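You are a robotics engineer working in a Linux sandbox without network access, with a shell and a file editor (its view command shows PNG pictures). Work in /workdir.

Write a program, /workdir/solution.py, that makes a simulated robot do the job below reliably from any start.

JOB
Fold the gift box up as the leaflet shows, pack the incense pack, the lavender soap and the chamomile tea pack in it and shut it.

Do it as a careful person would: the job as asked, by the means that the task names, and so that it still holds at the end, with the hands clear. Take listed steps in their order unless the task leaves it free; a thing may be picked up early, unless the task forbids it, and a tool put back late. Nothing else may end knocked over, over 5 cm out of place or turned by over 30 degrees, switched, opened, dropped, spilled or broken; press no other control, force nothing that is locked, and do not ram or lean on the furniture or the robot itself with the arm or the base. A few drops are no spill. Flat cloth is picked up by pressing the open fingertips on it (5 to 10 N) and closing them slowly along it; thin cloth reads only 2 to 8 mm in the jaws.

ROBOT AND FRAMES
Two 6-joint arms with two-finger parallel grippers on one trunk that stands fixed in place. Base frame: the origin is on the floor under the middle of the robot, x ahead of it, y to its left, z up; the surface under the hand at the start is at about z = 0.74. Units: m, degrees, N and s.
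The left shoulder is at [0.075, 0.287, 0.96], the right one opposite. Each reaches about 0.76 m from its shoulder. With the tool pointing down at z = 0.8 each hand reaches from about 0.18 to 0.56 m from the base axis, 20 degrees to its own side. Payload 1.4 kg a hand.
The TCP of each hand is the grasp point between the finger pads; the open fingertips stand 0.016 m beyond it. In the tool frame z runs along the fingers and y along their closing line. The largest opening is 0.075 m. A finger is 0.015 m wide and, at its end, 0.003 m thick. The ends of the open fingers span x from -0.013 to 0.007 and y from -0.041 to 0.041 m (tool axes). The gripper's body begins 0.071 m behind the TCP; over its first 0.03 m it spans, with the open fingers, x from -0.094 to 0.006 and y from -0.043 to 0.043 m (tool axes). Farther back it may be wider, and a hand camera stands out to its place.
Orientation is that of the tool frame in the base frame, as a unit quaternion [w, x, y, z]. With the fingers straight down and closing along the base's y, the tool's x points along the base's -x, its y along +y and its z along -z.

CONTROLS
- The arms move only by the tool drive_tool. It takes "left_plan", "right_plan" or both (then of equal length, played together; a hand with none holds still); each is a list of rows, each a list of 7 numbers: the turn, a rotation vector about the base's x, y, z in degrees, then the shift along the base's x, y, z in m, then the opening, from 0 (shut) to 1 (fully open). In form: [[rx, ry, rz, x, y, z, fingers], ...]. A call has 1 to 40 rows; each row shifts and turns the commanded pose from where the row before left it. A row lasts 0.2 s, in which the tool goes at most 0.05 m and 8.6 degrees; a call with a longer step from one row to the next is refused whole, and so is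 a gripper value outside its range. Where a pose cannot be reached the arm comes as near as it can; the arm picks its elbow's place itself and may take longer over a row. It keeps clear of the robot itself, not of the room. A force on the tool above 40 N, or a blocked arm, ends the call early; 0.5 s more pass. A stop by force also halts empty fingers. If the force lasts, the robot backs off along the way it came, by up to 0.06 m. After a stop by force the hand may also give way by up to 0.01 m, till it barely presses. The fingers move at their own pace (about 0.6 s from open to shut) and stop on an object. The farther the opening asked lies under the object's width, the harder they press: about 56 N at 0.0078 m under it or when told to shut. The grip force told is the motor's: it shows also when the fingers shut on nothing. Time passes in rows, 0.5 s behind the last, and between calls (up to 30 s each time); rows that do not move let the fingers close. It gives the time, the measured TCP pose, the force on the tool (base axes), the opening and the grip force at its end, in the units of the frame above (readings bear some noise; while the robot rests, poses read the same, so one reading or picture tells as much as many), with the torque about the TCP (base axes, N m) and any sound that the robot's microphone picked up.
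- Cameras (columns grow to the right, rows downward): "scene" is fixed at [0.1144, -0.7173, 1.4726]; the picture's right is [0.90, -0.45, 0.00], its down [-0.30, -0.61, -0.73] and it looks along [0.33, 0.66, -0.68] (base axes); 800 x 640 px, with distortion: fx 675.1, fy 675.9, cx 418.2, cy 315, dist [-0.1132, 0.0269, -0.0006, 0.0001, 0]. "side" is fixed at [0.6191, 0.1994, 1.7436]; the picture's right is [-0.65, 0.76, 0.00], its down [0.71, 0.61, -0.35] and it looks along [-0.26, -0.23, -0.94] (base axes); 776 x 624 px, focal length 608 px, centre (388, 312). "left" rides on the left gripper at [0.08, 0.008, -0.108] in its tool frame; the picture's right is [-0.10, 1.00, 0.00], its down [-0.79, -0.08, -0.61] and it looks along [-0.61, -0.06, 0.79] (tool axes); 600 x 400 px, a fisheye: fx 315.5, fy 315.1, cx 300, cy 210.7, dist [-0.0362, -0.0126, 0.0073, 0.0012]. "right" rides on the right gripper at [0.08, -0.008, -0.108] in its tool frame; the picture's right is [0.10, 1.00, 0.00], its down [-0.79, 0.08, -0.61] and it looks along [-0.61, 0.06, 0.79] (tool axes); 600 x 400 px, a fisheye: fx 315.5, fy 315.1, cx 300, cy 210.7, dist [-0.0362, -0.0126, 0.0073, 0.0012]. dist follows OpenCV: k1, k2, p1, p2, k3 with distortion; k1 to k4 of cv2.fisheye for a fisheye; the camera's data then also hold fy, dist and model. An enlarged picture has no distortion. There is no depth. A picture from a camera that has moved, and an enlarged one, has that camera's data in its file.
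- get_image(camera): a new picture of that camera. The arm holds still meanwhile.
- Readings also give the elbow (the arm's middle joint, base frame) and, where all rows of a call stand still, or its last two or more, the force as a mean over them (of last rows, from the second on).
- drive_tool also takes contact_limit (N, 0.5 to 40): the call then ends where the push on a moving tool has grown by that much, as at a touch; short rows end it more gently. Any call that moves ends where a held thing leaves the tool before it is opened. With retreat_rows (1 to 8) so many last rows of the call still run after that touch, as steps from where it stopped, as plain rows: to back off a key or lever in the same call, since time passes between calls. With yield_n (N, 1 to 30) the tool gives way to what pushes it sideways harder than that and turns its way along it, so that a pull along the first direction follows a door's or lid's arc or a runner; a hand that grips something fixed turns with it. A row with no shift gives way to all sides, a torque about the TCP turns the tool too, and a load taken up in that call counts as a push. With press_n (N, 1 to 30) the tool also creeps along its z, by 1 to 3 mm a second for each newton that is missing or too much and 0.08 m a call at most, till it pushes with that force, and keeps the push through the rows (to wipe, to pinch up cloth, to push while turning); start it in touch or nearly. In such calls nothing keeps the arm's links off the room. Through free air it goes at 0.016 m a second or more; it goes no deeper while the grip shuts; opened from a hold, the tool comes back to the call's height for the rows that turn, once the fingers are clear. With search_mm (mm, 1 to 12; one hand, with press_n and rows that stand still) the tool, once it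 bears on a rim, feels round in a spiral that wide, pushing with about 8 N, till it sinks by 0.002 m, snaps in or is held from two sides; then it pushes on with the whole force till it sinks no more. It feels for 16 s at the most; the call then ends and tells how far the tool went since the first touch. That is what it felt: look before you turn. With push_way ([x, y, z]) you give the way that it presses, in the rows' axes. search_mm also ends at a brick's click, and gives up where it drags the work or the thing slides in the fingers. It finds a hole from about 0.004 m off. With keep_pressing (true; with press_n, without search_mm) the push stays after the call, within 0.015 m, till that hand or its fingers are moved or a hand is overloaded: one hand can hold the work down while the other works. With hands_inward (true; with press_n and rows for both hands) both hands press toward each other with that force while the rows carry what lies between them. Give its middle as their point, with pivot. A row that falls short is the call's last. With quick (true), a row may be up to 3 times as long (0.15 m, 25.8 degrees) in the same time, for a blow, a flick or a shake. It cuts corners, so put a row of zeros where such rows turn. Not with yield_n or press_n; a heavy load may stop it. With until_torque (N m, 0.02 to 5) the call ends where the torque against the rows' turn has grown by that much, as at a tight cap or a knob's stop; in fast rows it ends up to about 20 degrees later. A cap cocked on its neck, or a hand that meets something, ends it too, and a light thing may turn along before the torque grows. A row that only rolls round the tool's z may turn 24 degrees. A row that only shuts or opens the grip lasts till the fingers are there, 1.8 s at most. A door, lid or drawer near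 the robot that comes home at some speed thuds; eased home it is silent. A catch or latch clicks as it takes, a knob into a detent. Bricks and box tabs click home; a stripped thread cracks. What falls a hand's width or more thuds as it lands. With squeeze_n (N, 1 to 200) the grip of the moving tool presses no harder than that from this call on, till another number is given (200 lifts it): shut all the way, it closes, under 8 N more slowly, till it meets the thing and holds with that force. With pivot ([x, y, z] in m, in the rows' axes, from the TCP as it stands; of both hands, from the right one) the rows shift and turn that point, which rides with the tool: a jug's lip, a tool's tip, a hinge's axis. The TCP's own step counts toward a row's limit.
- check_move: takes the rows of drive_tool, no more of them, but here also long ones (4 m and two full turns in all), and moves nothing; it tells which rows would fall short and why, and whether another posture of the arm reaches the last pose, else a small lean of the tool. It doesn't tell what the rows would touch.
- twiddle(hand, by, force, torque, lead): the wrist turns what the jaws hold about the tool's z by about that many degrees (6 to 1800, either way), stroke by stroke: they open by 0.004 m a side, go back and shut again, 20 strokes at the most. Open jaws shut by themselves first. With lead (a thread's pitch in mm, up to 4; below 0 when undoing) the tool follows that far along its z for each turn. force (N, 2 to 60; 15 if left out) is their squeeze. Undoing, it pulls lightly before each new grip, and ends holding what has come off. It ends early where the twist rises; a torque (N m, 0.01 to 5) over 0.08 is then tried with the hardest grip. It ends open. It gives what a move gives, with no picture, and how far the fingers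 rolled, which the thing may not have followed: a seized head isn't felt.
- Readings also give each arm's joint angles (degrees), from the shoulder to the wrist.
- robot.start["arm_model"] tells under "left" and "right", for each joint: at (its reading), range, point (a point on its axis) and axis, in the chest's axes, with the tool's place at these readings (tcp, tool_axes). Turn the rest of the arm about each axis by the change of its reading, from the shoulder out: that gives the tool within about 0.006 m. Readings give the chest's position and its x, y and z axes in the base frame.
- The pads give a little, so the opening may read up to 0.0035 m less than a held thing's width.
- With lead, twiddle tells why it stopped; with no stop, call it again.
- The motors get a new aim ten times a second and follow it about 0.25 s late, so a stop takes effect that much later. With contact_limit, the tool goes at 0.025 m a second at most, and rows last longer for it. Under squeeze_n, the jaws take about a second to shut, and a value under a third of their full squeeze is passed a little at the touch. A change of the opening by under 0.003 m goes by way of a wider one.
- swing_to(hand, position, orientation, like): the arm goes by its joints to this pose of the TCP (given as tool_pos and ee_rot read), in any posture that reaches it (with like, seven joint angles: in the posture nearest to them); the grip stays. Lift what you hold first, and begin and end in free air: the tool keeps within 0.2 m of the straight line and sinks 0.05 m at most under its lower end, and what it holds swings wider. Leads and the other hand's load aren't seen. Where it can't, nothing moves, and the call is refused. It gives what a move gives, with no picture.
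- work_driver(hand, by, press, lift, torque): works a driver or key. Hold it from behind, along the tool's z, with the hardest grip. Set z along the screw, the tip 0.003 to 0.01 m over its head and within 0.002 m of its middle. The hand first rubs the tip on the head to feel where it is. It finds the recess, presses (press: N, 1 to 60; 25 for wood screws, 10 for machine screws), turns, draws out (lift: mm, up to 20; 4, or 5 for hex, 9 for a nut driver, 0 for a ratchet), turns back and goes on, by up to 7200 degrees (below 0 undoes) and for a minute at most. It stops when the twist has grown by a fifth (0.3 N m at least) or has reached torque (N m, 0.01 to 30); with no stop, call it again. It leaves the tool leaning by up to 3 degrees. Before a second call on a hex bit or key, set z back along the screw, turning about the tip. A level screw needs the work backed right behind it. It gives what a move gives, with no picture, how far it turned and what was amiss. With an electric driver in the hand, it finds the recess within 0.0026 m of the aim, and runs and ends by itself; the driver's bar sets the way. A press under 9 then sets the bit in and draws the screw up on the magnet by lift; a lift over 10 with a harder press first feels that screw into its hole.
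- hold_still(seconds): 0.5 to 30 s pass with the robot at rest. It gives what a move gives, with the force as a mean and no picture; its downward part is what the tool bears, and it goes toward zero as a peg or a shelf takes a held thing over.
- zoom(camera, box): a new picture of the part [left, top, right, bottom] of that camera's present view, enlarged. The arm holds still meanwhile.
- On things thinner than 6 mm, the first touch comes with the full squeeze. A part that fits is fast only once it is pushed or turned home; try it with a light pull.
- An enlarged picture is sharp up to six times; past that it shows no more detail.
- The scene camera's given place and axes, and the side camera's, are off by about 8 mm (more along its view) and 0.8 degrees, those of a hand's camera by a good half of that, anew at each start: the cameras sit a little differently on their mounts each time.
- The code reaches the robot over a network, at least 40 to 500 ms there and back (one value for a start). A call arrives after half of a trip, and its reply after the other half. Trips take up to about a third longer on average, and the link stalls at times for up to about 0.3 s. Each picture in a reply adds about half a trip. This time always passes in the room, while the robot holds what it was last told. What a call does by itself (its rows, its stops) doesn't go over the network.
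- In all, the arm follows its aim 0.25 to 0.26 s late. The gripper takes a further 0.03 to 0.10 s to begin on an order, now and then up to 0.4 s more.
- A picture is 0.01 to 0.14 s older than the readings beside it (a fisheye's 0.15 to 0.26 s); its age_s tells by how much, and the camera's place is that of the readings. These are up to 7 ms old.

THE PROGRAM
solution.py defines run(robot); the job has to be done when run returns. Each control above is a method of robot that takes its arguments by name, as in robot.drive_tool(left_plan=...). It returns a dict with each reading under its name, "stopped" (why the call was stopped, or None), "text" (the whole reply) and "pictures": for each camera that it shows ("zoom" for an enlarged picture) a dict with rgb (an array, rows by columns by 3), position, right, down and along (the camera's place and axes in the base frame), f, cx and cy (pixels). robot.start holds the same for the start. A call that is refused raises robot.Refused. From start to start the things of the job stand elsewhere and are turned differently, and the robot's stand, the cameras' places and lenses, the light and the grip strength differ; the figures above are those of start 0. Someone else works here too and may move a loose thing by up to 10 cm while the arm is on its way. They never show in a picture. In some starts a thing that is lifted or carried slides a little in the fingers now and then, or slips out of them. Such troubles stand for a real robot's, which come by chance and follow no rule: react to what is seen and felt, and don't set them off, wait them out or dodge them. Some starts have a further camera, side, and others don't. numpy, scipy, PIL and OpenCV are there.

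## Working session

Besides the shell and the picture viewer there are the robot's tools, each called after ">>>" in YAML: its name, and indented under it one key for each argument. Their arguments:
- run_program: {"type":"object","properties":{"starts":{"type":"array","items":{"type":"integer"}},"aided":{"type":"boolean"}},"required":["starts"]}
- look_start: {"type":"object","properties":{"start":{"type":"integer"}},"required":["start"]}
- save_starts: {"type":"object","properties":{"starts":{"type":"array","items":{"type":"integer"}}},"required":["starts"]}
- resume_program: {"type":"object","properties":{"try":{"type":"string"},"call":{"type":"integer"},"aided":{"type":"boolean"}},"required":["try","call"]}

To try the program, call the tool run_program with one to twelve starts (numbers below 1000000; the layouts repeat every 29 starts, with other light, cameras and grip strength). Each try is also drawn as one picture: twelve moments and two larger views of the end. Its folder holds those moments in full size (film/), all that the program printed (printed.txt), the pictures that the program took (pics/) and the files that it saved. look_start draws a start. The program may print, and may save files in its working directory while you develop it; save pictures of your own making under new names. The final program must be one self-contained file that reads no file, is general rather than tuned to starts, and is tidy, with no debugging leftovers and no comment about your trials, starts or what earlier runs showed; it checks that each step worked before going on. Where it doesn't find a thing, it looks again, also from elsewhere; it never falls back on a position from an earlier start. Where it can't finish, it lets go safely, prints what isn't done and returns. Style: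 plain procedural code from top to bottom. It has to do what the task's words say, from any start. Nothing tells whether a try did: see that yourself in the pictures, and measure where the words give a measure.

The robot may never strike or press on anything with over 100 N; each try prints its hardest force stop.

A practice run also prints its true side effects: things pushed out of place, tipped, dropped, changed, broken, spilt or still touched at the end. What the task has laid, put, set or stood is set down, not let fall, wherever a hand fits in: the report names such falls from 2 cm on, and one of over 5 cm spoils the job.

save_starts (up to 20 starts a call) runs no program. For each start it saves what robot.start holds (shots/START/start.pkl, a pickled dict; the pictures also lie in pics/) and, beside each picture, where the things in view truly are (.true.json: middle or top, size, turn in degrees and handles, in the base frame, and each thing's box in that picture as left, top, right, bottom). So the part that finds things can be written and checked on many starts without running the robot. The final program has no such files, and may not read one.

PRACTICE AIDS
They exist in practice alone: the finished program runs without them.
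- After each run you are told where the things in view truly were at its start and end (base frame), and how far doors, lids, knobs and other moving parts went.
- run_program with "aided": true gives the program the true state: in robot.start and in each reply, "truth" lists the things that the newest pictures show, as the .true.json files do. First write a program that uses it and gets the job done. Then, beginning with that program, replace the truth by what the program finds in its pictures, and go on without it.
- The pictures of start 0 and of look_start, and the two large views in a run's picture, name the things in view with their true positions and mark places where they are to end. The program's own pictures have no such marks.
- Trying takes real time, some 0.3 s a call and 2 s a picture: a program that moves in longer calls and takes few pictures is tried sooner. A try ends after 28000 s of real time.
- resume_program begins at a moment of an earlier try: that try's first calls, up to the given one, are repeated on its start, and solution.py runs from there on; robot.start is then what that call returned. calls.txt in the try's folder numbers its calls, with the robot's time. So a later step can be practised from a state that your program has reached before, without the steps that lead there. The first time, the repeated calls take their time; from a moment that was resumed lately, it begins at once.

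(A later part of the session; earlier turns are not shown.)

```bash
cd /workdir && sed -n 1,330p fin/4_box.py
```

```text
# ---------------------------------------------------------------- getting hold of the blank

# Where the box lies (x, y, turn) while its sides and its ears are folded.
SIDE_PLACES = {1: (341, -91, 15), -1: (385, -92, -4)}
EAR_PLACE = (381, -105, 11)


def place_box(x, y, yaw):
    """Moves the box frame, so that a hand which holds the box takes it along with its next move."""
    box.origin, box.axes = np.array([x, y, TABLE], float), turn(yaw * Z)


def flat_spot(hand, y, limits, shift=np.zeros(3), twist=0):
    """The pose (box frame) in which this hand touches the blank at this Y, where the arm will be most at ease once the
    blank has been shifted and twisted by so much."""
    x = np.clip(345 - (box.origin + box.axes @ (turn(twist * Z) @ (y * Y) + shift))[0], *limits)
    return tip_at([x, y, 0], box.axes.T @ aim(180 - 30 * SIDE[hand], -8))


def calibrate(hand):
    """Measures over the flat blank how the camera sits on this hand, and how the hand lies off its readings."""
    arm, y = arms[hand], 160 if hand == 'left' else -45
    travel(hand, shifted(flat_spot(hand, y, (-55, 20)), 90 * Z, 75))
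    look(hand, slack=ANYWHERE, moved=True)
    spot = shifted(flat_spot(hand, y, (-55, 20)), 45 * Z, 75)
    go(hand, spot, linger=3)
    arm.mount = calibrate_mount(picture(hand), arm.mount, arm.read.grip)
    seen, read = [], []
    for outward in (-30, 130):
        go(hand, shifted(spot, box.axes.T @ [0, outward * SIDE[hand], 45]), linger=3)
        look(hand, moved=True, least=50)
        seen.append(measured(hand))
        read.append(arm.read)
    seen_way, read_way = seen[1].p - seen[0].p, read[1].p - read[0].p
    tilt = turn((heading(read_way) - heading(seen_way)) * Z) @ seen[0].R @ read[0].R.T
    link.note('bias', hand, turn_of(tilt), [round(TABLE + a.p[2] - b.p[2], 1) for a, b in zip(seen, read)], round(norm(seen_way) - norm(read_way), 1))  #D
    check(abs(norm(seen_way) - norm(read_way)) < 10 and norm(turn_of(tilt)) < 10, 'the blank has moved meanwhile')
    arm.bias = ((TABLE + seen[0].p[2] - read[0].p[2]) * Z, tilt)
    look(hand, moved=True)
    travel(hand, rest_pose(hand))


def find_blank():
    """Finds the blank, calibrates both hands over it, and finds the things to pack."""
    find_box(survey(), (0, 180), 60)
    if box.axes[0, 0] < 0:
        take_stock(-link.mirror)
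        find_box(survey(), (0,), 60)
    for hand in SIDE:
        calibrate(hand)
    find_items(survey())


# Points on the blank's edge behind which a finger can hook (also at the opposite X), and the way in which it then pushes.
HOOKS = {'left': (((77, 303, 0), -X), ((127.5, 230, 0), -X), ((0, 324, 0), -Y), ((108, 269, 0), (-0.35, -0.94, 0))),
         'right': (((88, -165, 0), -X), ((0, -183.3, 0), Y))}


def hooked_way(hand, shift, twist):
    """The first and last pose of a finger that pushes this hand's end of the blank by an edge, if there is one. The
    finger trails behind the hand, or it would dig into the cloth."""
    hooks = HOOKS[hand] if hand == 'left' or box.angles.get('front', 0) < 5 else ()
    for lean, (point, push), s, turned in product((20, 32, 8), hooks, (1, -1), (0, 45, -45, 90, -90)):
        point, push = np.multiply([point, push], [s, 1, 1])
        step = turn(twist * Z) @ point + shift - point
        R = turn(lean * np.cross(Z, push)) @ aim(heading(push) + turned)
        way = tip_at(point - 16 * push, R), tip_at(point + step - 4 * push, R)
        if step @ push > max(4, 0.75 * norm(step), norm(shift) / 3 + abs(twist)) and all(at_ease(hand, to_base(p)) for p in way):
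            return way


def pressed_way(hand, shift, twist):
    """The same for a finger that presses on the card, and slips on it a good deal."""
    for y in (300, 260, 215, 160) if hand == 'left' else (-160, -105, -45) if box.angles.get('front', 0) < 5 else (-45,):
        spot = flat_spot(hand, y, (-60, 70) if box.angles.get('side+', 0) < 10 else (-15, 15), shift, twist)
        step = turn(twist * Z) @ spot.p + shift - spot.p
        way = spot, shifted(spot, step + min(14, 2 * norm(step)) * unit(step))
        if all(at_ease(hand, to_base(pose)) for pose in way):
            break
    return way


def drag_stroke(shift, twist, by_edge):
    ways = {hand: way for hand in SIDE if by_edge and (way := hooked_way(hand, shift, twist))}
    ways = ways or {hand: pressed_way(hand, shift, twist) for hand in SIDE}
    link.note('drag', shift[:2], round(twist), [(h[0], _v(tip_of(way[0])), round(heading(way[0].R[:, 0])), _v(way[0].R[:, 2] * 10)) for h, way in ways.items()])  #D
    move(**{hand: [shifted(start, 80 * Z), shifted(start, 12 * Z)] for hand, (start, _) in ways.items()}, spin=8)
    for stage, speed in ((0, 8), (1, 10)):
        move(**{hand: [shifted(way[stage], -(1 + sink(hand, way[stage].p, 4)) * Z)] for hand, way in ways.items()}, speed=speed)
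        [dev_state(f'  s{stage}', hand) for hand in ways]  #D
    lags = {hand: (tip_of(end) - tip_of(measured(hand))) * [1, 1, 0] for hand, (_, end) in ways.items()}
    move(**{hand: [shifted(commanded(hand), 0.8 * lag)] for hand, lag in lags.items()}, speed=6)
    [dev_state(f'  s2 {_v(tip_of(ways[hand][1]))}', hand) for hand in ways]  #D
    box.origin, box.axes = box.origin + box.axes @ shift, box.axes @ turn(twist * Z)
    move(**{hand: [shifted(measured(hand), up * Z, 0) for up in (5, 80)] for hand in ways}, speed=15)


def drag_box(x, y, yaw, near, judge='right'):
    """Slides the blank to this place with both hands, stroke by stroke, till the `judge` hand finds it near enough.
    After a stroke that has gained little, the fingers try the other way: on the card instead of at its edge, or back."""
    def still_to_go():
        return box.axes.T @ ([x, y, TABLE] - box.origin), turn_of(turn(yaw * Z) @ box.axes.T)[2]

    def miss():
        return max(norm(still_to_go()[0]), abs(still_to_go()[1]) / 0.4)
    if miss() < near and not link.attempt:
        return
    by_edge, before = True, np.inf
    for stroke in range(12):
        for hand in sorted(SIDE, key=lambda hand: hand != judge):
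            lookout = shifted(flat_spot(hand, 185 if hand == 'left' else -115, (-40, 15)), 95 * Z)
            (go if stroke else travel)(hand, lookout)
            look(hand, slack=ANYWHERE if hand == judge else (15, 4), moved=hand == judge)
            if miss() < 9 + 1.5 * stroke:
                return
        shift, twist = still_to_go()
        share = 1 / max(1, norm(shift) / 80, abs(twist) / 18)
        rest = norm(shift) + 3 * abs(twist)
        by_edge, before = by_edge == (rest < max(0.85 * before, before - 15)), rest
        drag_stroke(share * shift, share * twist, by_edge)
    raise Mishap('the blank does not slide to its place')


def holder_axes(hand):
    return aim(180, -15, -25 * SIDE[hand])


def bear_down(hand, force):
    """Makes a hand that touches something press on it with about this force."""
    for _ in range(2):
        lack = min(28, sink(hand, measured(hand).p, force)) - (measured(hand).p - commanded(hand).p)[2]
        dev_state(f'bear {lack:.0f}', hand)  #D
        if lack > 2:
            nudge(hand, -lack * Z, speed=6)


def hold_down(hand, x, y, force):
    go(hand, tip_at([x, y, 70], holder_axes(hand)), tip_at([x, y, 12], holder_axes(hand)), speed=25)
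    go(hand, tip_at([x, y, 4 - min(28, sink(hand, [x, y, 0], force))], holder_axes(hand)), speed=8)
    bear_down(hand, force)


def lift_off(hand):
    go(hand, *(Pose(measured(hand).p + up * Z, holder_axes(hand), 0) for up in (5, 80)), speed=15)


def check_card(hand, complaint):
    check(1 < arms[hand].read.grip < 5, complaint)


def pinch_card(hand, name):
    jaws(hand, 0)
    check_card(hand, f'the fingers missed the panel {name}')


def dwell(hand, name, seconds):
    """Card keeps about 0.6 of the angle at which it is held for some seconds, so every crease is overbent."""
    wait(seconds)
    dev_state('dwell', hand)  #D
    check_card(hand, f'the panel {name} slid out of the fingers')


# ---------------------------------------------------------------- leaflet, step 2: the sides

def pinch_ear(s):
    """The flat blank's only handle: the right hand grips a front ear from edge to edge, one finger in the cut beside it."""
    def pose(dx, dy, height):
        return tip_at([s * (92.9 + dx), -139.2 + dy, height], aim(90 - 5 * s), 43, -s)

    def touch(dx, dy):
        """Sets the fingers down, and gives the height at which the arm reads the inner one."""
        settle('right', pose(dx, dy, clear + 3.5), 0.7)
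        look('right', slack=(4, 2), least=35)
        settle('right', pose(dx, dy, clear), 0.5)
        nudge('right', -(clear + depth) * Z, speed=4, linger=2)
        dev_state('down', 'right')  #D
        read = arms['right'].read
        return (tip_of(read) - s * 21.5 * read.R[:, 1])[2]
    go('right', pose(0, 0, 60), pose(5, -8, 24), linger=2)
    look('right', slack=(12, 4), moved=True)
    clear, depth = 4.5 + box.angles.get(named('side', s), 0) / 8, 1 + sink('right', pose(0, 0, 0).p, 3)
    table = touch(4, -13)
    for dx, dy in ((0, 1.3), (0, 0), (-1, -0.7), (1, -0.7), (0, -1.5), (-2, -1.2), (2, -1.2)):
        nudge('right', (clear + depth + 6.5) * Z, speed=6)
        height = touch(dx, dy) - table
        link.note('height', round(height, 2))  #D
        if height < 1.3:
            return check(24 < jaws('right', 0) < 36, 'the ear slid out of the fingers')
    raise Mishap('the fingers find no hold on the ear')


def on_side(s, angle, radius, grip=0, height=0):
    """The left hand astride a side that stands at this angle, its tip that far from the crease."""
    R = turn(s * (90 - angle) * Y)
    return tip_at(np.array([91.6 * s, 42, CARD / 2 + height]) + radius * R[:, 2], R @ aim(90, -35), grip)


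def fold_side(s):
    """The right hand raises the side a little by its ear. The left hand takes the side over and creases it."""
    name, other = named('side', s), named('side', -s)
    lean, raised, folding, end = (68, 52, (365, -100, 11), SIDE_PLACES[-1]) if s > 0 else (75, 50, (350, -100, 16), EAR_PLACE)
    ready = tip_at([10, 120, 130], aim(105, -20), 54)

    def astride(angle, radius):
        aside = 35 * s * np.sin(np.radians(lean - min(angle, lean))) / np.sin(np.radians(lean))
        return shifted(on_side(s, lean, radius, 44), aside * X)
    if link.attempt:
        travel('left', ready)
        look('left', {name: 6}, (12, 4), guesses=other_angles(name, (0, 25, 55, 85)))
        if box.angles[name] < 10:
            box.angles[name] = 0
    drag_box(*SIDE_PLACES[s], near=0 if s > 0 else 20, judge='left')
    go('left', ready)
    by_ear = box.angles.get(name, 0) < 42
    if by_ear:
        go('right', tip_at([50 * s, -150, 110], aim(120), 60))
        pinch_ear(s)
        held, start = commanded('right'), box.angles.get(name, 0)
        hinge = tip_of(held) - s * 21.5 * held.R[:, 1] + Z
        go('right', *(swung(held, hinge, -s * angle * Y) for angle in np.linspace(0, raised - start, 4)[1:]), spin=4)
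        box.angles[name] = raised
        check(arms['right'].read.grip > 24, 'the ear slid out of the fingers')
    go('left', shifted(astride(box.angles[name], 62), [-20 * s, 10, 15]), astride(box.angles[name], 58), speed=25)
    look('left', {other: 2, name: 6}, (10, 4))
    angle = box.angles[name]
    check(angle > 40, 'the side did not rise')
    settle('left', astride(angle, 50), 2, rounds=1)
    nudge('left', astride(angle, 20).p - measured('left').p, speed=12)
    settle('left', astride(angle, 20), 2.5, rounds=2)
    jaws('left', 0)
    if by_ear:
        jaws('right', 41)
        off = commanded('right')
        go('right', shifted(off, [0, -15, 18]), shifted(off, [0, -35, 25]), tip_at([100 * s, -190, 70], aim(90, 0, 30 * s), 50),
           tip_at([-60, -230, 110], aim(120), 60))
    check_card('left', 'the fingers missed the side')
    box.origin = box.origin + box.axes @ (astride(angle, 20).p - on_side(s, lean, 20).p)
    box.angles[name] = lean
    look('left', {name: 3}, (6, 3), moved=True)
    radius = np.clip(norm((tip_of(measured('left')) - [91.6 * s, 0, CARD / 2])[::2]), 14, 32)
    go('left', on_side(s, 90, radius, height=3), linger=0)
    place_box(*folding)
    press = -sink('left', 90 * s * X, 3)
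    go('left', on_side(s, 90, radius, height=3), speed=12, spin=3)
    go('left', *(on_side(s, angle, radius, height=press) for angle in np.linspace(90, 150, 7)), spin=5, linger=2)
    box.angles.update({name: 85, named('ear', s): -13, named('rear', s): -13})
    dwell('left', name, 10)
    go('left', *(on_side(s, angle, radius, height=press / 2) for angle in (134, 119, 103, 88)), on_side(s, 88, radius, height=3),
       spin=6, linger=0)
    place_box(*end)
    go('left', on_side(s, 88, radius, height=3), on_side(s, 88, radius, height=-1), speed=12, spin=3)
    jaws('left', 40)
    go('left', on_side(s, 90, 75, 40), speed=12, spin=3)
    look('left', {other: 2, name: 5}, (12, 4), moved=True)
    check(box.angles[name] > 74, 'the side sprang back')


# ---------------------------------------------------------------- leaflet, step 3: the four ears

def on_ear(name, angle, away, grip=0, height=29, skew=0):
    """A hand astride an ear from above, its camera toward the ear's free end or `away` from it."""
    s, end = (1 if name[-1] == '+' else -1), (1 if name.startswith('rear') else -1)
    direction = end * (90 + s * angle)
    point = np.array([92.6 * s, 78.3 * end, height + (0 if away else 2)]) + (31 if away else 43) * turn(direction * Z)[:, 0]
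    return tip_at(point, aim(direction + 180 * away + s * end * skew, 0 if away else (29 - height) / 4), grip)


def fold_ear(hand, name, away, skew, entry):
    def pose(angle, grip, height):
        return on_ear(name, angle, away, grip, height, skew)
    go(hand, entry, pose(-13, 40, 75), pose(-13, 40, 60), spin=8)
    look(hand, {'side+': 2, 'side-': 2, name: 5}, guesses=other_angles(name, (-13, 15, 45, 75)))
    start = box.angles[name]
    go(hand, pose(start, 40, 58), pose(start, 40, 29), speed=15)
    pinch_card(hand, name)
    go(hand, *(on_ear(name, angle, away) for angle in np.linspace(start + skew, 149, 9)), linger=2)
    dwell(hand, name, 8)
    go(hand, *(on_ear(name, angle, away) for angle in (128, 106, 85)), linger=0)
    jaws(hand, 24)
    box.angles[name] = 88
    box.folded.add(name)
    go(hand, on_ear(name, 85, away, 24, 70))


def fold_ears():
    drag_box(*EAR_PLACE, near=20)
    if not box.folded >= {'ear+', 'ear-', 'rear-'}:
        go('left', tip_at([0, 150, 120], aim(135, -15), 60), tip_at([55, 240, 80], holder_axes('left'), 60))
        hold_down('left', 55, 240, 7)
        for name, away, skew, entry in (('ear+', False, 0, tip_at([60, -130, 100], aim(200), 40)),
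                                        ('ear-', True, 15, tip_at([0, -110, 90], aim(170), 40)),
                                        ('rear-', True, 0, tip_at([-70, 40, 90], aim(250), 40))):
            if name not in box.folded:
                fold_ear('right', name, away, skew, entry)
    go('right', tip_at([-20, -60, 100], aim(180), 40), tip_at([0, -140, 80], holder_axes('right')))
    hold_down('right', 0, -150, 7)
    if measured('left').p[2] < 60:
        lift_off('left')
    if 'rear+' not in box.folded:
        fold_ear('left', 'rear+', False, 0, tip_at([70, 150, 90], aim(120), 40))
    lift_off('right')
    go('left', tip_at([40, 130, 130], aim(150), 40), rest_pose('left'))


# ---------------------------------------------------------------- leaflet, steps 4 and 5: the front wall

ROLLED = {'front': 90, 'top': 82, 'inner': 98, 'side+': 88, 'side-': 88}


def look_at_front():
    go('right', tip_at([0, -130, 130], aim(150), 40), tip_at([-70, -150, 120], aim(180, -25, 15), 60))
    guesses = [{'front': 0, 'top': 0, 'inner': 0}, {'front': 25, 'top': 0, 'inner': 0}, {'front': 52, 'top': 55, 'inner': 10},
               {'front': 52, 'top': 55, 'inner': 58}, ROLLED]
    look('right', {'front': 5, 'top': 5 if link.attempt else 0.5}, (12, 4), moved=True, guesses=guesses if link.attempt else ())


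def start_front_crease():
    """Tips the box forward by a side, so that the table bends the front wall up enough for a finger to get under it."""
    def pose(tilt, grip=0, height=24, press=0):
        return shifted(swung(tip_at([92.3, -42, height], aim(90, -25), grip), -81.5 * Y, tilt * X), -press * Z)
    go('left', rest_pose('left'))
    go('right', tip_at([60, -80, 110], aim(130), 40), pose(0, 40, 62))
    look('right', {'side+': 2, 'side-': 2}, moved=True)
    go('right', pose(0, 40, 58), pose(0, 40), speed=15)
    pinch_card('right', 'side+')
    go('right', *(pose(tilt, press=3) for tilt in np.linspace(0, 55, 6)), spin=4, linger=2)
    box.angles['front'] = 24
    wait(5)
```

```bash
cd /workdir && sed -n 330,642p fin/4_box.py
```

```text
    wait(5)
    go('right', *(pose(tilt) for tilt in np.linspace(55, 0, 6)), spin=4)
    jaws('right', 40)
    go('right', pose(0, 40, 70))


def on_wall(height, grip, roll=0, inward=0):
    return tip_at([0, inward - 78.3, height], aim(180, -10, roll), grip)


def roll_front_wall():
    """One finger pushes the wall up and its inner half over the ears. Then both fingers press the halves together."""
    def pose(front, top, inner, radius, slope, grip, gap, lead=0):
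        R, t = panel_frames({'front': front, 'top': top, 'inner': inner})['inner']
        return tip_at(R @ [0, -136.5 - radius, -CARD / 2 - gap] + t + lead * Y, aim(180, -10, 90 - slope), grip, 1)
    go('left', tip_at([0, 60, 120], holder_axes('left')))
    hold_down('left', 0, 25, 9)
    look('right', slack=(4, 2))
    start = min(box.angles['front'], 35)
    go('right', tip_at([0, -225, 70], aim(180, -10, 35)), shifted(pose(start, 0, 0, 28, 55, 0, 18), -35 * Y),
       pose(start, 0, 0, 28, 55, 0, 14), speed=20)
    for stage in ((40, 5, 5, 26, 55, 0, 2, 3), (60, 12, 8, 26, 58, 10, 2, 6), (78, 15, 10, 28, 62, 35, 2, 9),
                  (90, 30, 12, 30, 65, 50, 2, 12), (90, 50, 25, 32, 65, 54, 0, 10), (90, 65, 45, 35, 68, 54, -2, 6),
                  (90, 75, 62, 38, 72, 48, -4, 2)):
        go('right', pose(*stage), speed=10)
    go('right', on_wall(4, 34, 10, 4), on_wall(-6, 30, 3, 2), speed=5, spin=4)
    dev_state('low', 'right')  #D
    lift_off('left')
    go('left', tip_at([0, 200, 150], holder_axes('left')))
    go('right', on_wall(2, 30), on_wall(3, 14), speed=6, spin=4, linger=0)
    check(7 < jaws('right', 0) < 12, 'the inner wall did not come down')
    box.angles.update(ROLLED)
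    jaws('right', 13)
    stroke_inner_wall()


def stroke_inner_wall():
    """Presses the wall's halves together, and lets the pads slide down them, which takes the tabs into their slots."""
    if link.clicks < 2:
        go('right', on_wall(15, 13), speed=8)
        jaws('right', 0)
        jaws('right', 0, 9)
        nudge('right', -(8 + sink('right', -78 * Y, 17)) * Z, speed=4, linger=2)
        dev_state('stroke', 'right')  #D
        if link.clicks < 2:
            jaws('right', 0, 4)
        else:
            go('right', shifted(measured('right'), -2 * Z, 0), speed=8)
        jaws('right', 13)
    go('right', on_wall(12, 24), on_wall(72, 24), speed=15)


def seat_tabs():
    """Presses on the wall's top until both tabs have clicked home."""
    for x, force in ((0, 10), (0, 18)):
        if link.clicks < 2:
            go('right', tip_at([x, -76, 75], aim(90), 30), spin=8)
            look('right', slack=(8, 3), moved=True)
            settle('right', tip_at([x, -76, 62], aim(90)), 1.5, rounds=2)
            above = commanded('right')
            nudge('right', -(10 + sink('right', -76 * Y, force)) * Z, speed=6, linger=2)
            dev_state('seat', 'right')  #D
            go('right', shifted(above, 15 * Z))


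def fold_front_wall():
    if box.angles.get('front', 0) < 80:
        drag_box(*EAR_PLACE, near=25)
    look_at_front()
    if box.angles['front'] < 15:
        start_front_crease()
        look_at_front()
        check(box.angles['front'] > 15, 'the front wall did not rise')
    if box.angles['front'] < 80:
        link.clicks = 0
        roll_front_wall()
    elif link.clicks < 2:
        go('right', on_wall(75, 30), on_wall(15, 30), speed=15)
        stroke_inner_wall()
    seat_tabs()
    check(link.clicks >= 2 or link.attempt > 2, 'the tabs did not click home')
    go('left', rest_pose('left'))


# ---------------------------------------------------------------- leaflet, steps 6 and 7: back wall, wings and flap

def wall_grip(tilt=0):
    return shifted(swung(tip_at([0, -78.3, 18], aim(180, -25)), 81.5 * Y, -tilt * X), -2 * Z)


def look_over_wall():
    travel('right', tip_at([-50, -80, 130], aim(180, -15), 40))
    look('right', slack=ANYWHERE, moved=True)


def holds_wall():
    return arms['right'].command.grip == 0 and 7 < arms['right'].read.grip < 12


def grip_wall(grip):
    go('right', shifted(grip, 55 * Z, 30))
    go('right', shifted(grip, 0, 30), speed=15)
    jaws('right', 0, 28)
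    check(holds_wall(), 'the fingers missed the front wall')


def slide_box(x, y, yaw):
    held = commanded('right')
    place_box(x, y, yaw)
    go('right', shifted(held, Z), held, speed=10, spin=3)


def carry_box(x, y, yaw):
    """The right hand slides the box to this place by its front wall, and keeps hold of it. Close to the robot's
    stand only an upright hand fits in."""
    if not holds_wall():
        look_over_wall()
        if not at_ease('right', to_base(wall_grip())):
            grip_wall(tip_at([28, -78.3, 20], aim(180, 4)))
            slide_box(x, y, yaw)
            release_wall()
            look_over_wall()
        grip_wall(wall_grip())
    slide_box(x, y, yaw)


def release_wall():
    jaws('right', 14)
    jaws('right', 30)
    nudge('right', 60 * Z)


def behind_lid(back, lid, y, gap=3):
    """The shut left hand on the outside of the lid, at the blank's Y."""
    R, t = panel_frames({'back': back, 'lid': lid})['lid']
    return tip_at(R @ [0, y, -CARD / 2 - gap] + t, aim(180, -10, -35))


def lid_guesses(steps):
    return [{'back': box.angles.get('back', 0) + step} for step in steps]


def look_at_lid(steps=(-12, 12)):
    travel('left', tip_at([-60, 230, 220], aim(180, -25, -20), 60))
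    look('left', {'back': 5, 'lid': 3}, (12, 4), guesses=lid_guesses(steps))


def get_behind_lid(y):
    back, lid = box.angles['back'], box.angles['lid']
    ready = behind_lid(back, lid, y, 25)
    go('left', Pose(np.r_[0, ready.p[1] + 55, 230], ready.R, 0), shifted(ready, 55 * Y), behind_lid(back, lid, y, 20))


def raise_back_wall():
    """Tips the box backward, so that the table starts the crease, and then pushes the lid up and over."""
    carry_box(388, -118, 7)
    if link.attempt:
        look_at_lid((-20, 20, 40))
    if box.angles.get('back', 0) < 12:
        go('left', rest_pose('left'))
        go('right', *(wall_grip(tilt) for tilt in np.linspace(0, 50, 5)), spin=4)
        box.angles['back'] = 17
        wait(6)
        go('right', *(wall_grip(tilt) for tilt in np.linspace(50, 0, 5)), spin=4)
        check(holds_wall(), 'the front wall slid out of the fingers')
        look_at_lid((-10, 8))
        check(box.angles['back'] > 10, 'the back wall did not rise')
    get_behind_lid(300)
    stages = [stage for stage in ((35, 3), (55, 6), (75, 12), (88, 22), (90, 38)) if stage[0] > box.angles['back']]
    go('left', *(behind_lid(*stage, 300) for stage in stages), speed=15)
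    box.angles.update(back=44, lid=16)
    wait(9)
    go('left', behind_lid(75, 25, 300), behind_lid(55, 15, 300), shifted(behind_lid(55, 15, 300), [0, 60, 15]), speed=20)


def astride_panel(name, point, direction, up, angles, grip=0):
    """A hand that grips a panel at this point of the blank, its fingers along `direction` in the panel's plane."""
    z, y = turn(direction * Z)[:, 0], up * Z
    R, t = panel_frames({**box.angles, **angles})[name]
    return tip_at(R @ [*point, 0] + t, R @ np.array([np.cross(y, z), y, z]).T, grip)


def lid_still_up():
    if box.angles['back'] < 25:
        box.angles['lid'] = min(box.angles['lid'], 20)
        raise_back_wall()


def fold_wing(s):
    name = named('wing', s)

    def pose(angle, grip=0):
        return astride_panel(name, (118 * s, 244), -98 if s > 0 else -86, -s, {name: angle}, grip)
    carry_box(*((385, -120, 15) if s > 0 else (400, -125, 15)))
    if link.attempt:
        look_at_lid()
        lid_still_up()
        travel('left', backed(pose(0, 58), 75))
    go('left', backed(pose(0, 58), 62), backed(pose(0, 58), 45), spin=8)
    look('left', {'back': 4, 'lid': 2, name: 8 if link.attempt else 0.5}, (10, 3),
         guesses=lid_guesses((-8, 8)) + other_angles(name, (0, 30, 60)))
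    start = box.angles[name]
    go('left', backed(pose(start, 58), 40), pose(start, 58), speed=15)
    pinch_card('left', name)
    go('left', *(pose(angle) for angle in np.linspace(start, 157, 9)), linger=2)
    dwell('left', name, 9)
    go('left', *(pose(angle) for angle in (134, 111, 88)), linger=0)
    jaws('left', 24)
    go('left', backed(pose(88, 24), 60))
    box.angles.update({name: 90, 'back': box.angles['back'] - 3, 'lid': box.angles['lid'] - 1})


def fold_flap():
    """The flap is creased less than the wings, so that it will press on the front wall and keep the lid shut."""
    def pose(back, lid, flap, grip=0):
        return astride_panel('flap', (0, 302), -50, -1, {'back': back, 'lid': lid, 'flap': flap}, grip)
    carry_box(372, -115, 0)
    if link.attempt:
        look_at_lid()
        lid_still_up()
    ready = backed(pose(box.angles['back'], box.angles['lid'], 0, 70), 55)
    lookout = shifted(ready, -(45 + 12 * link.attempt) * ready.R[:, 1])
    if link.attempt:
        travel('left', lookout)
    go('left', lookout, spin=8)
    look('left', {'back': 4, 'lid': 2, 'flap': 8 if link.attempt else 2}, (10, 3),
         guesses=lid_guesses((-8, 8)) + other_angles('flap', (0, 30, 60)))
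    start = np.array([box.angles[name] for name in ('back', 'lid', 'flap')])
    go('left', backed(pose(*start, 70), 45), pose(*start, 70), speed=15)
    pinch_card('left', 'flap')
    goal = np.array([19, 6, 128])
    go('left', *(pose(*(start + (goal - start) * [lower, lower, fold]))
                 for lower, fold in ((0.25, 0.15), (0.5, 0.3), (0.75, 0.45), (1, 0.6), (1, 0.8), (1, 1))), speed=15, spin=5, linger=2)
    dwell('left', 'flap', 9)
    go('left', pose(19, 6, 109), pose(23, 8, 90), pose(29, 11, 77), speed=15, spin=5, linger=0)
    jaws('left', 24)
    go('left', backed(pose(29, 11, 77, 24), 50), speed=15)
    box.angles.update(back=23, lid=16, flap=73)
    travel('left', rest_pose('left'))


PACKING_PLACE = (372, -30, 12)


def at_packing_place(near):
    return max(norm(box.origin[:2] - PACKING_PLACE[:2]), 3 * abs(heading(box.axes[:, 0]) - PACKING_PLACE[2])) < near


def set_box_down():
    carry_box(*PACKING_PLACE)
    release_wall()
    look_over_wall()
    look('right', {'back': 5}, guesses=lid_guesses((-10, 10)))
    travel('right', rest_pose('right'))


# ---------------------------------------------------------------- leaflet, step 8: shutting the lid

SHUT = {'back': 89, 'lid': 92, 'flap': 87}
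SPRUNG = {'back': 51, 'lid': 46, 'flap': 80}
LID_STATES = (SHUT, SPRUNG, {'back': 85, 'lid': 75}, {'back': 48, 'lid': 24}, {'back': 25, 'lid': 16})


def shoehorn(lean, grip, depth=11):
    """The right hand astride the front wall, leaning out, so that its inner finger guides the flap in."""
    R = aim(180, -10, lean)
    return tip_at(np.array([0, -73, 53.5]) + depth * R[:, 2], R, grip, 1)


def lid_is_shut():
    travel('left', tip_at([-70, 130, 220], aim(180, -5, -20), 60))
    look('left', {'back': 4, 'lid': 4}, (15, 5), moved=True, guesses=LID_STATES)
    travel('left', rest_pose('left'))
    return box.angles['back'] + box.angles['lid'] > 173


def shut_lid():
    if link.attempt and lid_is_shut():
        return
    look_over_wall()
    if not at_packing_place(25):
        set_box_down()
        look_over_wall()
    look_at_lid()
    go('right', on_wall(75, 26), on_wall(36, 26))
    jaws('right', 0, 20)
    check(holds_wall(), 'the fingers missed the front wall')
    get_behind_lid(258)
    stages = [stage for stage in ((50, 14), (65, 16)) if sum(stage) > box.angles['back'] + box.angles['lid']]
    lid = max(22, box.angles['lid'])
    go('left', *(behind_lid(*stage, 258) for stage in stages), behind_lid(85, lid, 258), speed=15)
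    go('right', shoehorn(0, 22), shoehorn(20, 22), shoehorn(40, 22), speed=10, spin=6)
    box.angles.update(SPRUNG)
    go('left', *(behind_lid(90, angle, 252 - angle / 5) for angle in (36, 44, 52, 60) if angle > lid), speed=8)
    dev_state('60', 'left')  #D
    check(tip_of(measured('left'))[2] < 126, 'a wing has caught on a side')
    for angle, lean, grip in ((65, 28, 18), (70, 18, 14), (75, 12, 12), (82, 10, 12), (87, 10, 12)):
        move(left=[behind_lid(90, angle, 240, 0)], right=[shoehorn(lean, grip)], speed=4, spin=3, linger=2)
        dev_state(str(angle), 'left')  #D
    move(left=[behind_lid(90, 90, 240, -4)], right=[shoehorn(14, 14, 0), shoehorn(20, 16, -15)], speed=3, spin=3)
    dev_state('out', 'left')  #D
    go('right', shoehorn(30, 16, -90), speed=12)
    if tip_of(measured('left'))[2] < 78:
        go('left', behind_lid(90, 90, 245, -14), speed=5)
        bear_down('left', 7)
        wait(12)
    dev_state('press', 'left')  #D
    go('left', behind_lid(90, 90, 245, 15), speed=3)
    go('left', behind_lid(90, 90, 245, 70), shifted(behind_lid(90, 90, 245, 70), [0, 120, 80]))
    travel('right', rest_pose('right'))
    wait(5)
    box.angles.update(SHUT)
    check(lid_is_shut(), 'the lid sprang open')
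```

```bash
cd /workdir && cat fin/5_items.py fin/6_run.py fin/dev.py; cat w/x_chaos.py
```

```text
# ---------------------------------------------------------------- the things to pack

# In the box frame: X, Y and the direction of the long side; and the corners of the room that each thing may take up,
# clear of the wings, the flap and the things that follow it.
PLACES = {'incense pack': (0, 52, 0), 'lavender soap': (38, -15, 90), 'chamomile tea pack': (-36, -15, 90)}
ROOM = {'incense pack': ((-81, 28), (81, 81)), 'lavender soap': ((2, -67), (81, 76)), 'chamomile tea pack': ((-81, -67), (81, 76))}
LEAFLET_X = 560
WORK_AREA = np.float32(both_halves([(70, -280), (165, -160), (165, 290), (110, 350)]))
WORK_PLACES = (*SIDE_PLACES.values(), EAR_PLACE, (388, -118, 7), PACKING_PLACE)
OPEN = {**{named(kind, s): 90 for kind in ('side', 'ear', 'rear', 'wing') for s in (1, -1)}, **ROLLED, 'back': 24, 'lid': 16, 'flap': 73}
OPEN_BOX = np.vstack(panel_rims(OPEN)) @ turn(PACKING_PLACE[2] * Z).T + [*PACKING_PLACE[:2], TABLE]


def find_items(views):
    link.views = views
    for name in ITEMS:
        fits = [fit for view in views if (fit := spot_item(view, name))]
        items[name] = max(fits, key=lambda fit: fit.quality, default=None)
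        dev_item('survey', name)  #D


def look_at_item(hand, name):
    items[name] = spot_item(picture(hand), name, give=1.5)
    dev_item('near', name)  #D
    check(items[name], 'it is not where it was seen')


def best_grasp(name, hands=SIDE, card=None):
    """The plainest grasp across the thing that an arm reaches past the box, or past these points of `card`: its
    awkwardness, the hand and the pose (base frame). With none, the awkwardness is infinite."""
    item, width = items[name], ITEMS[name][1]
    card = np.vstack(panel_rims(box.angles)) @ box.axes.T + box.origin if card is None else card
    grip, floor = (width + 20, CARD) if inside_box(name) else (75, 0)
    grasps = [(np.inf, None, None)]
    for hand, flip, skew, pitch, lean in product(hands, (0, 180), (0, 15, -15, 28, -28), (-15, -25, -35, -45, -5), (0, 10, -10)):
        pose = tip_at([*item.centre[:2], TABLE + floor + 4.5 + 0.6 * abs(lean)], aim(item.yaw + flip + skew, pitch, lean), grip)
        if at_ease(hand, pose):
            centres, radii = hand_balls(pose)
            clash = max(0, (radii[:, None] + 32 - norm(centres[:, None] - card)).max())
            far = norm(pose.p - shoulder(hand)) / 1000
            grasps.append((abs(skew) / 10 + abs(lean) / 5 + abs(pitch + 15) / 40 + clash / 4 + far / 2, hand, pose))
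    return min(grasps, key=lambda grasp: grasp[0])


def shoving_way(name, hand):
    """The first and last pose (base frame) of shut fingers that push the thing toward the middle of the arm's reach."""
    item = items[name]
    way = unit((shoulder(hand) + 400 * X - item.centre) * [1, 1, 0])
    half = np.array(ITEMS[name]) / 2
    depth = (half / (abs(way @ turn(item.yaw * Z)) + 1e-6)).min()
    ways = []
    for gap, yaw, pitch, lean in product((20, 10, 0), range(0, 360, 15), (-10, -25, -45), (0, 20, -20, 35, -35, 50, -50)):
        start = tip_at([*(item.centre - (depth + gap) * way)[:2], TABLE + 6], aim(yaw, pitch, lean))
        end = shifted(start, (gap + 60) * way)
        if start.R[2, 2] < -0.6 and at_ease(hand, start) and at_ease(hand, end):
            ways.append((abs(lean) - pitch - 30 * abs(start.R[:, 1] @ way) - 3 * gap, start, end))
    check(ways, 'no hand reaches it')
    return min(ways, key=lambda way: way[0])[1:]


def shove(name):
    hand = min(SIDE, key=lambda hand: norm(items[name].centre - shoulder(hand)))
    travel(hand, to_box(shifted(shoving_way(name, hand)[0], 45 * Z)))
    look_at_item(hand, name)
    start, end = map(to_box, shoving_way(name, hand))
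    travel(hand, shifted(start, 45 * Z))
    settle(hand, shifted(start, 30 * Z), 3, rounds=2)
    nudge(hand, -30 * Z, speed=8)
    nudge(hand, end.p - start.p, speed=10)
    dev_state('shoved', hand)  #D
    go(hand, shifted(end, 45 * Z), linger=2)
    look_at_item(hand, name)


def lower(hand, pose, height):
    """Brings the hand down on this pose (box frame) from that height, and tells whether it has got there. Far out,
    friction holds the arm back by centimetres, so the command sinks on for as long as the hand follows it."""
    settle(hand, shifted(pose, height * Z), 1.5, rounds=2)
    check(arms[hand].read.grip > 15, 'it slipped out of the fingers')
    nudge(hand, -height * Z, speed=9)
    short, step, gain = (measured(hand).p - pose.p)[2], 0, 0
    while short > 2.5 and gain >= 0.35 * step:
        step = min(short, sink(hand, pose.p, 4))
        nudge(hand, -step * Z, speed=5)
        gain = short - (measured(hand).p - pose.p)[2]
        short -= gain
        dev_state('  further', hand)  #D
    dev_state('lowered', hand)  #D
    return short < 9


def pick_up(name):
    """Gives the hand and the pose (base frame) in which it has gripped the thing."""
    for _ in range(3):
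        if not best_grasp(name)[1]:
            shove(name)
    _, hand, pose = best_grasp(name)
    check(hand, 'no hand reaches it')
    travel(hand, to_box(within_reach(hand, shifted(pose, 100 * Z))))
    for _ in range(5):
        before = pose
        look_at_item(hand, name)
        pose = best_grasp(name, [hand])[2]
        check(pose, 'this hand does not reach it')
        low = arms[hand].read.p[2] < pose.p[2] + 60
        if low and norm(pose.p - before.p) < 12 and norm(turn_of(pose.R @ before.R.T)) < 17:
            break
        if norm(turn_of(pose.R @ before.R.T)) > 90:
            travel(hand, to_box(shifted(pose, 45 * Z)))
        go(hand, to_box(shifted(pose, 45 * Z)), spin=8)
    check(lower(hand, to_box(pose), 32), 'a finger landed on something')
    check(-5 < jaws(hand, 0, 20) - ITEMS[name][1] < 22, 'the fingers missed it')
    return hand, shifted(pose, (to_base(measured(hand)).p - pose.p) * Z)


def holds(hand, name):
    return arms[hand].command.grip == 0 and arms[hand].read.grip > ITEMS[name][1] - 12


def put_down(hand, pose):
    """Lowers the held thing to this pose (box frame), lets go of it and draws the fingers up."""
    check(lower(hand, shifted(pose, -Z), 56), 'it has come down on something')
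    jaws(hand, min(arms[hand].read.grip + 10, 75))
    nudge(hand, 70 * Z, speed=20)


def in_the_way(name, centre, yaw):
    """How deep the thing would lie in the room that the blank and the hands need."""
    rim = cuboid(ITEMS[name], centre, yaw)
    here = np.array([*box.origin[:2], heading(box.axes[:, 0])])
    depths = []
    for x, y, turned in (*np.linspace(here, WORK_PLACES[0], 3), *WORK_PLACES):
        points = (rim - [x, y, 0]) @ turn(turned * Z)
        depths += [cv2.pointPolygonTest(WORK_AREA, tuple(point[:2]), True) for point in points[:len(rim) // 2]]
    return max(0, *depths)


def parking_place(name, hand, grasp):
    """A place on free cloth, out of the way and easy to reach, and the pose (base frame) that sets the thing down there."""
    places = []
    for x, y in product(range(280, 620, 30), range(310, 560, 30)):
        centre = np.array([x, y * SIDE[hand], TABLE + 10])
        yaw = heading(shoulder(hand) - centre)
        twist = turn((yaw - heading(np.cross(grasp.R[:, 1], -Z))) * Z)
        pose = Pose(centre * [1, 1, 0] + twist @ ((grasp.p - items[name].centre) * [1, 1, 0]) + grasp.p[2] * Z, twist @ grasp.R, 75)
        if not at_ease(hand, pose) or not at_ease(hand, tip_at(centre, aim(yaw, -25), 75)):
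            continue
        ground = cuboid(np.add(ITEMS[name], (70, 50, 0)) * [1, 1, 0], centre - 10 * Z, yaw)
        uvs = [pixels(view, ground)[None] for view in link.views]
        cloth = sum(sample(view.colours['cloth'] + view.colours[name], uv) for view, uv in zip(link.views, uvs))
        seen = sum(sample(np.float32(view.hidden == 0), uv) for view, uv in zip(link.views, uvs))
        crowding = sum(max(0, 130 - norm(other.centre - centre)) for other in items.values() if other and other is not items[name])
        cost = norm(centre - items[name].centre) + 30 * in_the_way(name, centre, yaw) + 30 * crowding + 1500 * (cloth <= seen / 2).mean()
        places.append((cost, centre, pose))
    check(places, 'there is no place to put it')
    return min(places, key=lambda place: place[0])[1:]


def put_aside(hand, name, grasp):
    """Sets the held thing down at a parking place, and tells whether it lies there."""
    centre, pose = parking_place(name, hand, grasp)
    go(hand, *(to_box(shifted(p, 45 * Z, 0)) for p in (grasp, pose)), speed=20, spin=6)
    put_down(hand, to_box(shifted(pose, 0, 0)))
    look_at_item(hand, name)
    return norm(items[name].centre - centre) < 30


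def park(name):
    """Puts a thing aside if it lies where the box is to be folded, or where no hand can grip it squarely."""
    check(items[name], 'it is not to be seen')
    parked = False
    for _ in range(3):
        if best_grasp(name, card=OPEN_BOX)[0] < 1 and (parked or in_the_way(name, items[name].centre, items[name].yaw) < 8):
            return
        hand, grasp = pick_up(name)
        parked = put_aside(hand, name, grasp)
        travel(hand, rest_pose(hand))


def inside_box(name):
    return (abs((items[name].centre - box.origin) @ box.axes)[:2] < (90, 85)).all()


def lies_well(name):
    rim = ((cuboid(ITEMS[name], items[name].centre, items[name].yaw) - box.origin) @ box.axes)[:, :2]
    return (rim > ROOM[name][0]).all() and (rim < ROOM[name][1]).all()


def placed(name, grasp):
    """The two poses (box frame) in which a hand that has this grasp (base frame) sets the thing down at its place."""
    x, y, direction = PLACES[name]
    start = to_box(grasp)
    height = tip_of(start)[2] + (0 if inside_box(name) else CARD)
    return [tip_at([x, y, height], turn((yaw - heading(np.cross(start.R[:, 1], -Z))) * Z) @ start.R) for yaw in (direction, direction + 180)]


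def headroom(pose, load, width, card):
    """How far a hand and the points of its load (tool frame) must be lifted from this pose to pass well over the card."""
    centres, radii = hand_balls(pose._replace(grip=width))
    offsets = card - np.vstack([centres, pose.p + load @ pose.R.T])[:, None]
    cap = (np.r_[radii, np.zeros(len(load))][:, None] + 30) ** 2 - norm(offsets[..., :2]) ** 2
    return (offsets[..., 2] + np.sqrt(abs(cap)))[cap > 0].max(initial=42)


def way_in(hand, name, grasp):
    """The lowest way (box frame) that takes the held thing past the open lid, or else over it, to above its place.
    None if the arm can follow none, or if the hand leans too far to fit into the box."""
    def twist(pose):
        return (heading(pose.R[:, 0]) - heading(home - pose.p) + 180) % 360 - 180
    start, home = to_box(shifted(grasp, 0, 0)), (shoulder(hand) - box.origin) @ box.axes
    drawn_in = to_box(shifted(grasp, min(0, LEAFLET_X - 40 - grasp.p[0]) * X)).p
    load = (cuboid(ITEMS[name], items[name].centre, items[name].yaw) - grasp.p) @ grasp.R
    card = np.vstack(panel_rims(box.angles, [points_round(panel[3], 15) for panel in PANELS.values()]))
    ways = [(np.inf, None)]
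    for end, lane, early in product(placed(name, grasp), ((), ((165, 280), (145, 110)), ((185, 280), (160, 110))), (1, 0.5, 2)):
        corners = np.array([start.p, drawn_in, *([x, min(y, drawn_in[1]), drawn_in[2]] for x, y in lane), end.p])
        points = np.vstack([*(np.linspace(a, b, int(norm(b - a) / 20) + 1, endpoint=False) for a, b in zip(corners, corners[1:])), end.p])
        twists = np.interp(np.linspace(0, 1, len(points)) ** early, (0, 1), (twist(start), twist(end)))
        poses = [Pose(p, turn((heading(home - p) + t - heading(start.R[:, 0])) * Z) @ start.R, 0) for p, t in zip(points, twists)]
        lifts = maximum_filter1d([headroom(pose, load, ITEMS[name][1], card) for pose in poses], 3)
        way = [shifted(pose, lift * Z) for pose, lift in zip(poses, lifts)]
        if start.R[2, 2] < -0.88 and all(at_ease(hand, to_base(pose), 10) for pose in way):
            ways.append((lifts.sum() + abs(twists).mean() + abs(twists[-1]), way))
    return min(ways, key=lambda way: way[0])[1]


def carry_in(hand, name, grasp, way):
    """Carries the thing along this way and sets it down on the box's floor. If that fails, it is put back."""
    end = min(placed(name, grasp), key=lambda pose: norm(turn_of(pose.R @ way[-1].R.T)))
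    way_back = [to_base(pose) for pose in way[::-1]]
    link.note('way', hand, [round(tip_of(p)[2]) for p in way], _v(way[len(way) // 2].p), round(heading(end.R[:, 0])))  #D
    go(hand, *way, speed=22, spin=8)
    try:
        check(holds(hand, name), 'it slipped out of the fingers')
        look(hand, slack=ANYWHERE, moved=True)
        check(at_packing_place(45), 'the box has been moved')
        go(hand, shifted(end, 60 * Z))
        look(hand, slack=(6, 3), moved=True)
        put_down(hand, end)
    except Mishap:
        if holds(hand, name):
            go(hand, *map(to_box, way_back), speed=22, spin=8)
            put_down(hand, to_box(shifted(grasp, 0, 0)))
        raise


def pack(name):
    check(items[name], 'it is not to be seen')
    inside = inside_box(name)
    if not at_packing_place(30):
        set_box_down()
    if inside:
        travel('left', tip_at([0, -10, 110], aim(120), 75))
        look('left', slack=ANYWHERE, moved=True)
        look_at_item('left', name)
        travel('left', rest_pose('left'))
        if lies_well(name):
            return
    for _ in range(3):
        hand, grasp = pick_up(name)
        way = way_in(hand, name, grasp)
        if way:
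            break
        put_aside(hand, name, grasp)
    check(way, 'the arm finds no way to carry it into the box')
    carry_in(hand, name, grasp, way)
    jaws(hand, 75)
    look(hand, slack=(6, 3))
    look_at_item(hand, name)
    travel(hand, rest_pose(hand))
    check(lies_well(name), 'it does not lie well in the box')


# ---------------------------------------------------------------- the job

def start_afresh(step):
    """After a mishap: hands off, and a new look at the whole table."""
    let_go()
    if step is not find_blank:
        views = survey()
        find_box(views, [heading(box.axes[:, 0])], 30, LID_STATES if step is shut_lid else ({},))
        if step in (park, pack):
            find_items(views)
        if step is not shut_lid:
            look_over_wall()
            travel('right', rest_pose('right'))


def carry_out(title, step, *arguments):
    """Tries a step a few times, and tells whether it worked."""
    for link.attempt in range(4):
        try:
            link.note('==', title, link.attempt)  #D
            if link.attempt:
                start_afresh(step)
            step(*arguments)
            return True
        except Mishap as mishap:
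            print(f'{title}: {mishap}')
            link.note('!!', mishap)  #D
    return False


def run(robot):
    link.robot, link.reply, link.clicks = robot, robot.start, 0
    take_stock(1)
    place_box(0, 0, 0)
    box.angles, box.folded = {}, set()
    steps = [('find the blank', find_blank),
             *((f'clear the {name} out of the way', park, name) for name in ITEMS),
             ('fold the far side up', fold_side, 1),
             ('fold the near side up', fold_side, -1),
             ('fold the ears in', fold_ears),
             ('fold and lock the front wall', fold_front_wall),
             ('raise the back wall', raise_back_wall),
             ('fold the near wing', fold_wing, -1),
             ('fold the far wing', fold_wing, 1),
             ('fold the flap', fold_flap),
             ('set the box down for packing', set_box_down),
             *((f'pack the {name}', pack, name) for name in ITEMS),
             ('shut the lid', shut_lid)]
    for number, step in enumerate(steps):
        if not carry_out(*step):
            print('Not done:', '; '.join(title for title, *_ in steps[number:]))
            carry_out('let go', let_go)
            return
    print('The gift box is folded, packed and shut.')


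# ---- dev only
import pickle
np.set_printoptions(suppress=True,precision=1,linewidth=200)
SH={'left side':'side-','right side':'side+','left front ear':'ear-','right front ear':'ear+','left back ear':'rear-','right back ear':'rear+','front wall':'front','wall top':'top','inner wall':'inner','back wall':'back','lid':'lid','left lid wing':'wing-','right lid wing':'wing+','lid flap':'flap'}
D=SimpleNamespace(log=[],true={},shown={},things={},views=[],n=0)
def _note(*a): D.log.append(f"{link.reply.get('time_s',0):.0f} "+' '.join(map(str,a)))
link.note=_note
def _v(v): return ','.join(str(int(round(x))) for x in v)
def _truth(r):
    for t in r.get('truth',[]):
        if 'now' in t and t['name'][9:] in SH:
            n=SH[t['name'][9:]]; D.true[n if link.mirror>0 else n.translate({43:45,45:43})]=t['now']
        elif 'yaw' in t: D.things[t['name']]=t
def _pose(n):
    t=D.things.get(n)
    if t: return np.array(t['centre'])*1000*[1,link.mirror,1],(t['yaw'] if link.mirror>0 else 180-t['yaw'])
def dev_box():
    t=_pose('gift box'); return f"est {_v([*box.origin[:2],heading(box.axes[:,0])])}"+(f" true {_v([*t[0][:2],t[1]])}" if t else '')
def dev_called(r):
    _truth(r); D.n+=1
    if r.get('stopped'): _note('STOP',r['stopped'][:75])
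    for l in r['text'].split('\n'):
        if not l.startswith(('stops so far','time_s','left_','right_','chest','left joints','right joints','stopped','picture','scene','taken','left:','right:')) and l.strip(): _note('>>',l[:5]+l[l.find('('):][:110] if 'reach' in l else l[:100])
def _changes():
    ch={k:v for k,v in D.true.items() if abs(v-D.shown.get(k,0))>1.5}; D.shown.update(ch); return ' '.join(f'{k}{v:.0f}' for k,v in ch.items())
def dev_state(tag,h):
    a=arms[h]; F=box.axes.T@reflection()@link.reply[real(h)+'_force']
    _note(tag,h[0],f"w{a.read.grip:.1f} tip {_v(tip_of(measured(h)))} e {_v(measured(h).p-commanded(h).p)} F {_v(F)} |",_changes())
def dev_view(h,v): D.views.append(dict(h=h,t=link.reply.get('time_s',0),view={k:(np.clip(x,0,255).astype(np.uint8) if k=='rgb' else x) for k,x in vars(v).items() if k not in('colours','evidence','hidden')},mount=arms[h].mount,width=arms[h].read.grip,origin=box.origin,axes=box.axes,angles=dict(box.angles),true=dict(D.true),read=tuple(arms[h].read),pose=_pose('gift box'),q=link.reply[real(h)+'_joint angles'],mirror=link.mirror))
def dev_fit(h,f,free,slack,guesses):
    D.views[-1].update(fit={**vars(f),'angles':dict(f.angles)},free=free,slack=slack,guesses=guesses); R=f.axes@arms[h].mount[1].T; m=measured(h)
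    _note(f"look#{len(D.views)-1} {h[0]} n{f.count} b{f.bare:.2f} d {_v(f.eye-R@arms[h].mount[0]-m.p)} t {_v(turn_of(R@m.R.T))}",*[f"{n}{f.angles[n]:.0f}({D.true.get(n,0):.0f})" for n in free or {}],dev_box())
def dev_item(tag,n):
    i=items[n]; t=_pose(n)
    _note(f'item#{len(D.views)-1}',tag,n[:7],i and f"q{i.quality:.2f} at {_v([*i.centre,i.yaw])} inbox {_v(box.axes.T@(i.centre-box.origin))}",i and t and f"err {_v([*(i.centre-t[0]),(i.yaw-t[1]+90)%180-90])}")
_run=run
def run(robot):
    link.mirror=1; link.reply=robot.start; _truth(robot.start)
    try: _run(robot)
    finally:
        _note('END',D.n,'calls',{k:round(v) for k,v in D.true.items()}); open('log.txt','w').write('\n'.join(D.log)+'\n'); pickle.dump(D.views,open('views.pkl','wb'))

import random
CH=SimpleNamespace(left=None,rng=None)
SIZES={'find':14,'clear':16,'far side':45,'near side':36,'ears':40,'front':30,'back wall':14,'wing':11,'flap':11,'set the':10,'pack':22,'shut':24}
_check=check
def check(c,msg):
    _check(c,msg)
    if CH.left is not None and 'met something' not in msg:
        CH.left-=1
        if CH.left<0: CH.left=None; raise Mishap('FORCED '+msg)
_co=carry_out
def carry_out(title,step,*a):
    CH.rng=CH.rng or random.Random(int(link.robot.start['pictures']['left']['rgb'].sum()))
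    n=next((v for k,v in SIZES.items() if k in title),0)
    CH.left=CH.rng.randrange(int(n*1.9)) if n else None
    return _co(title,step,*a)
```

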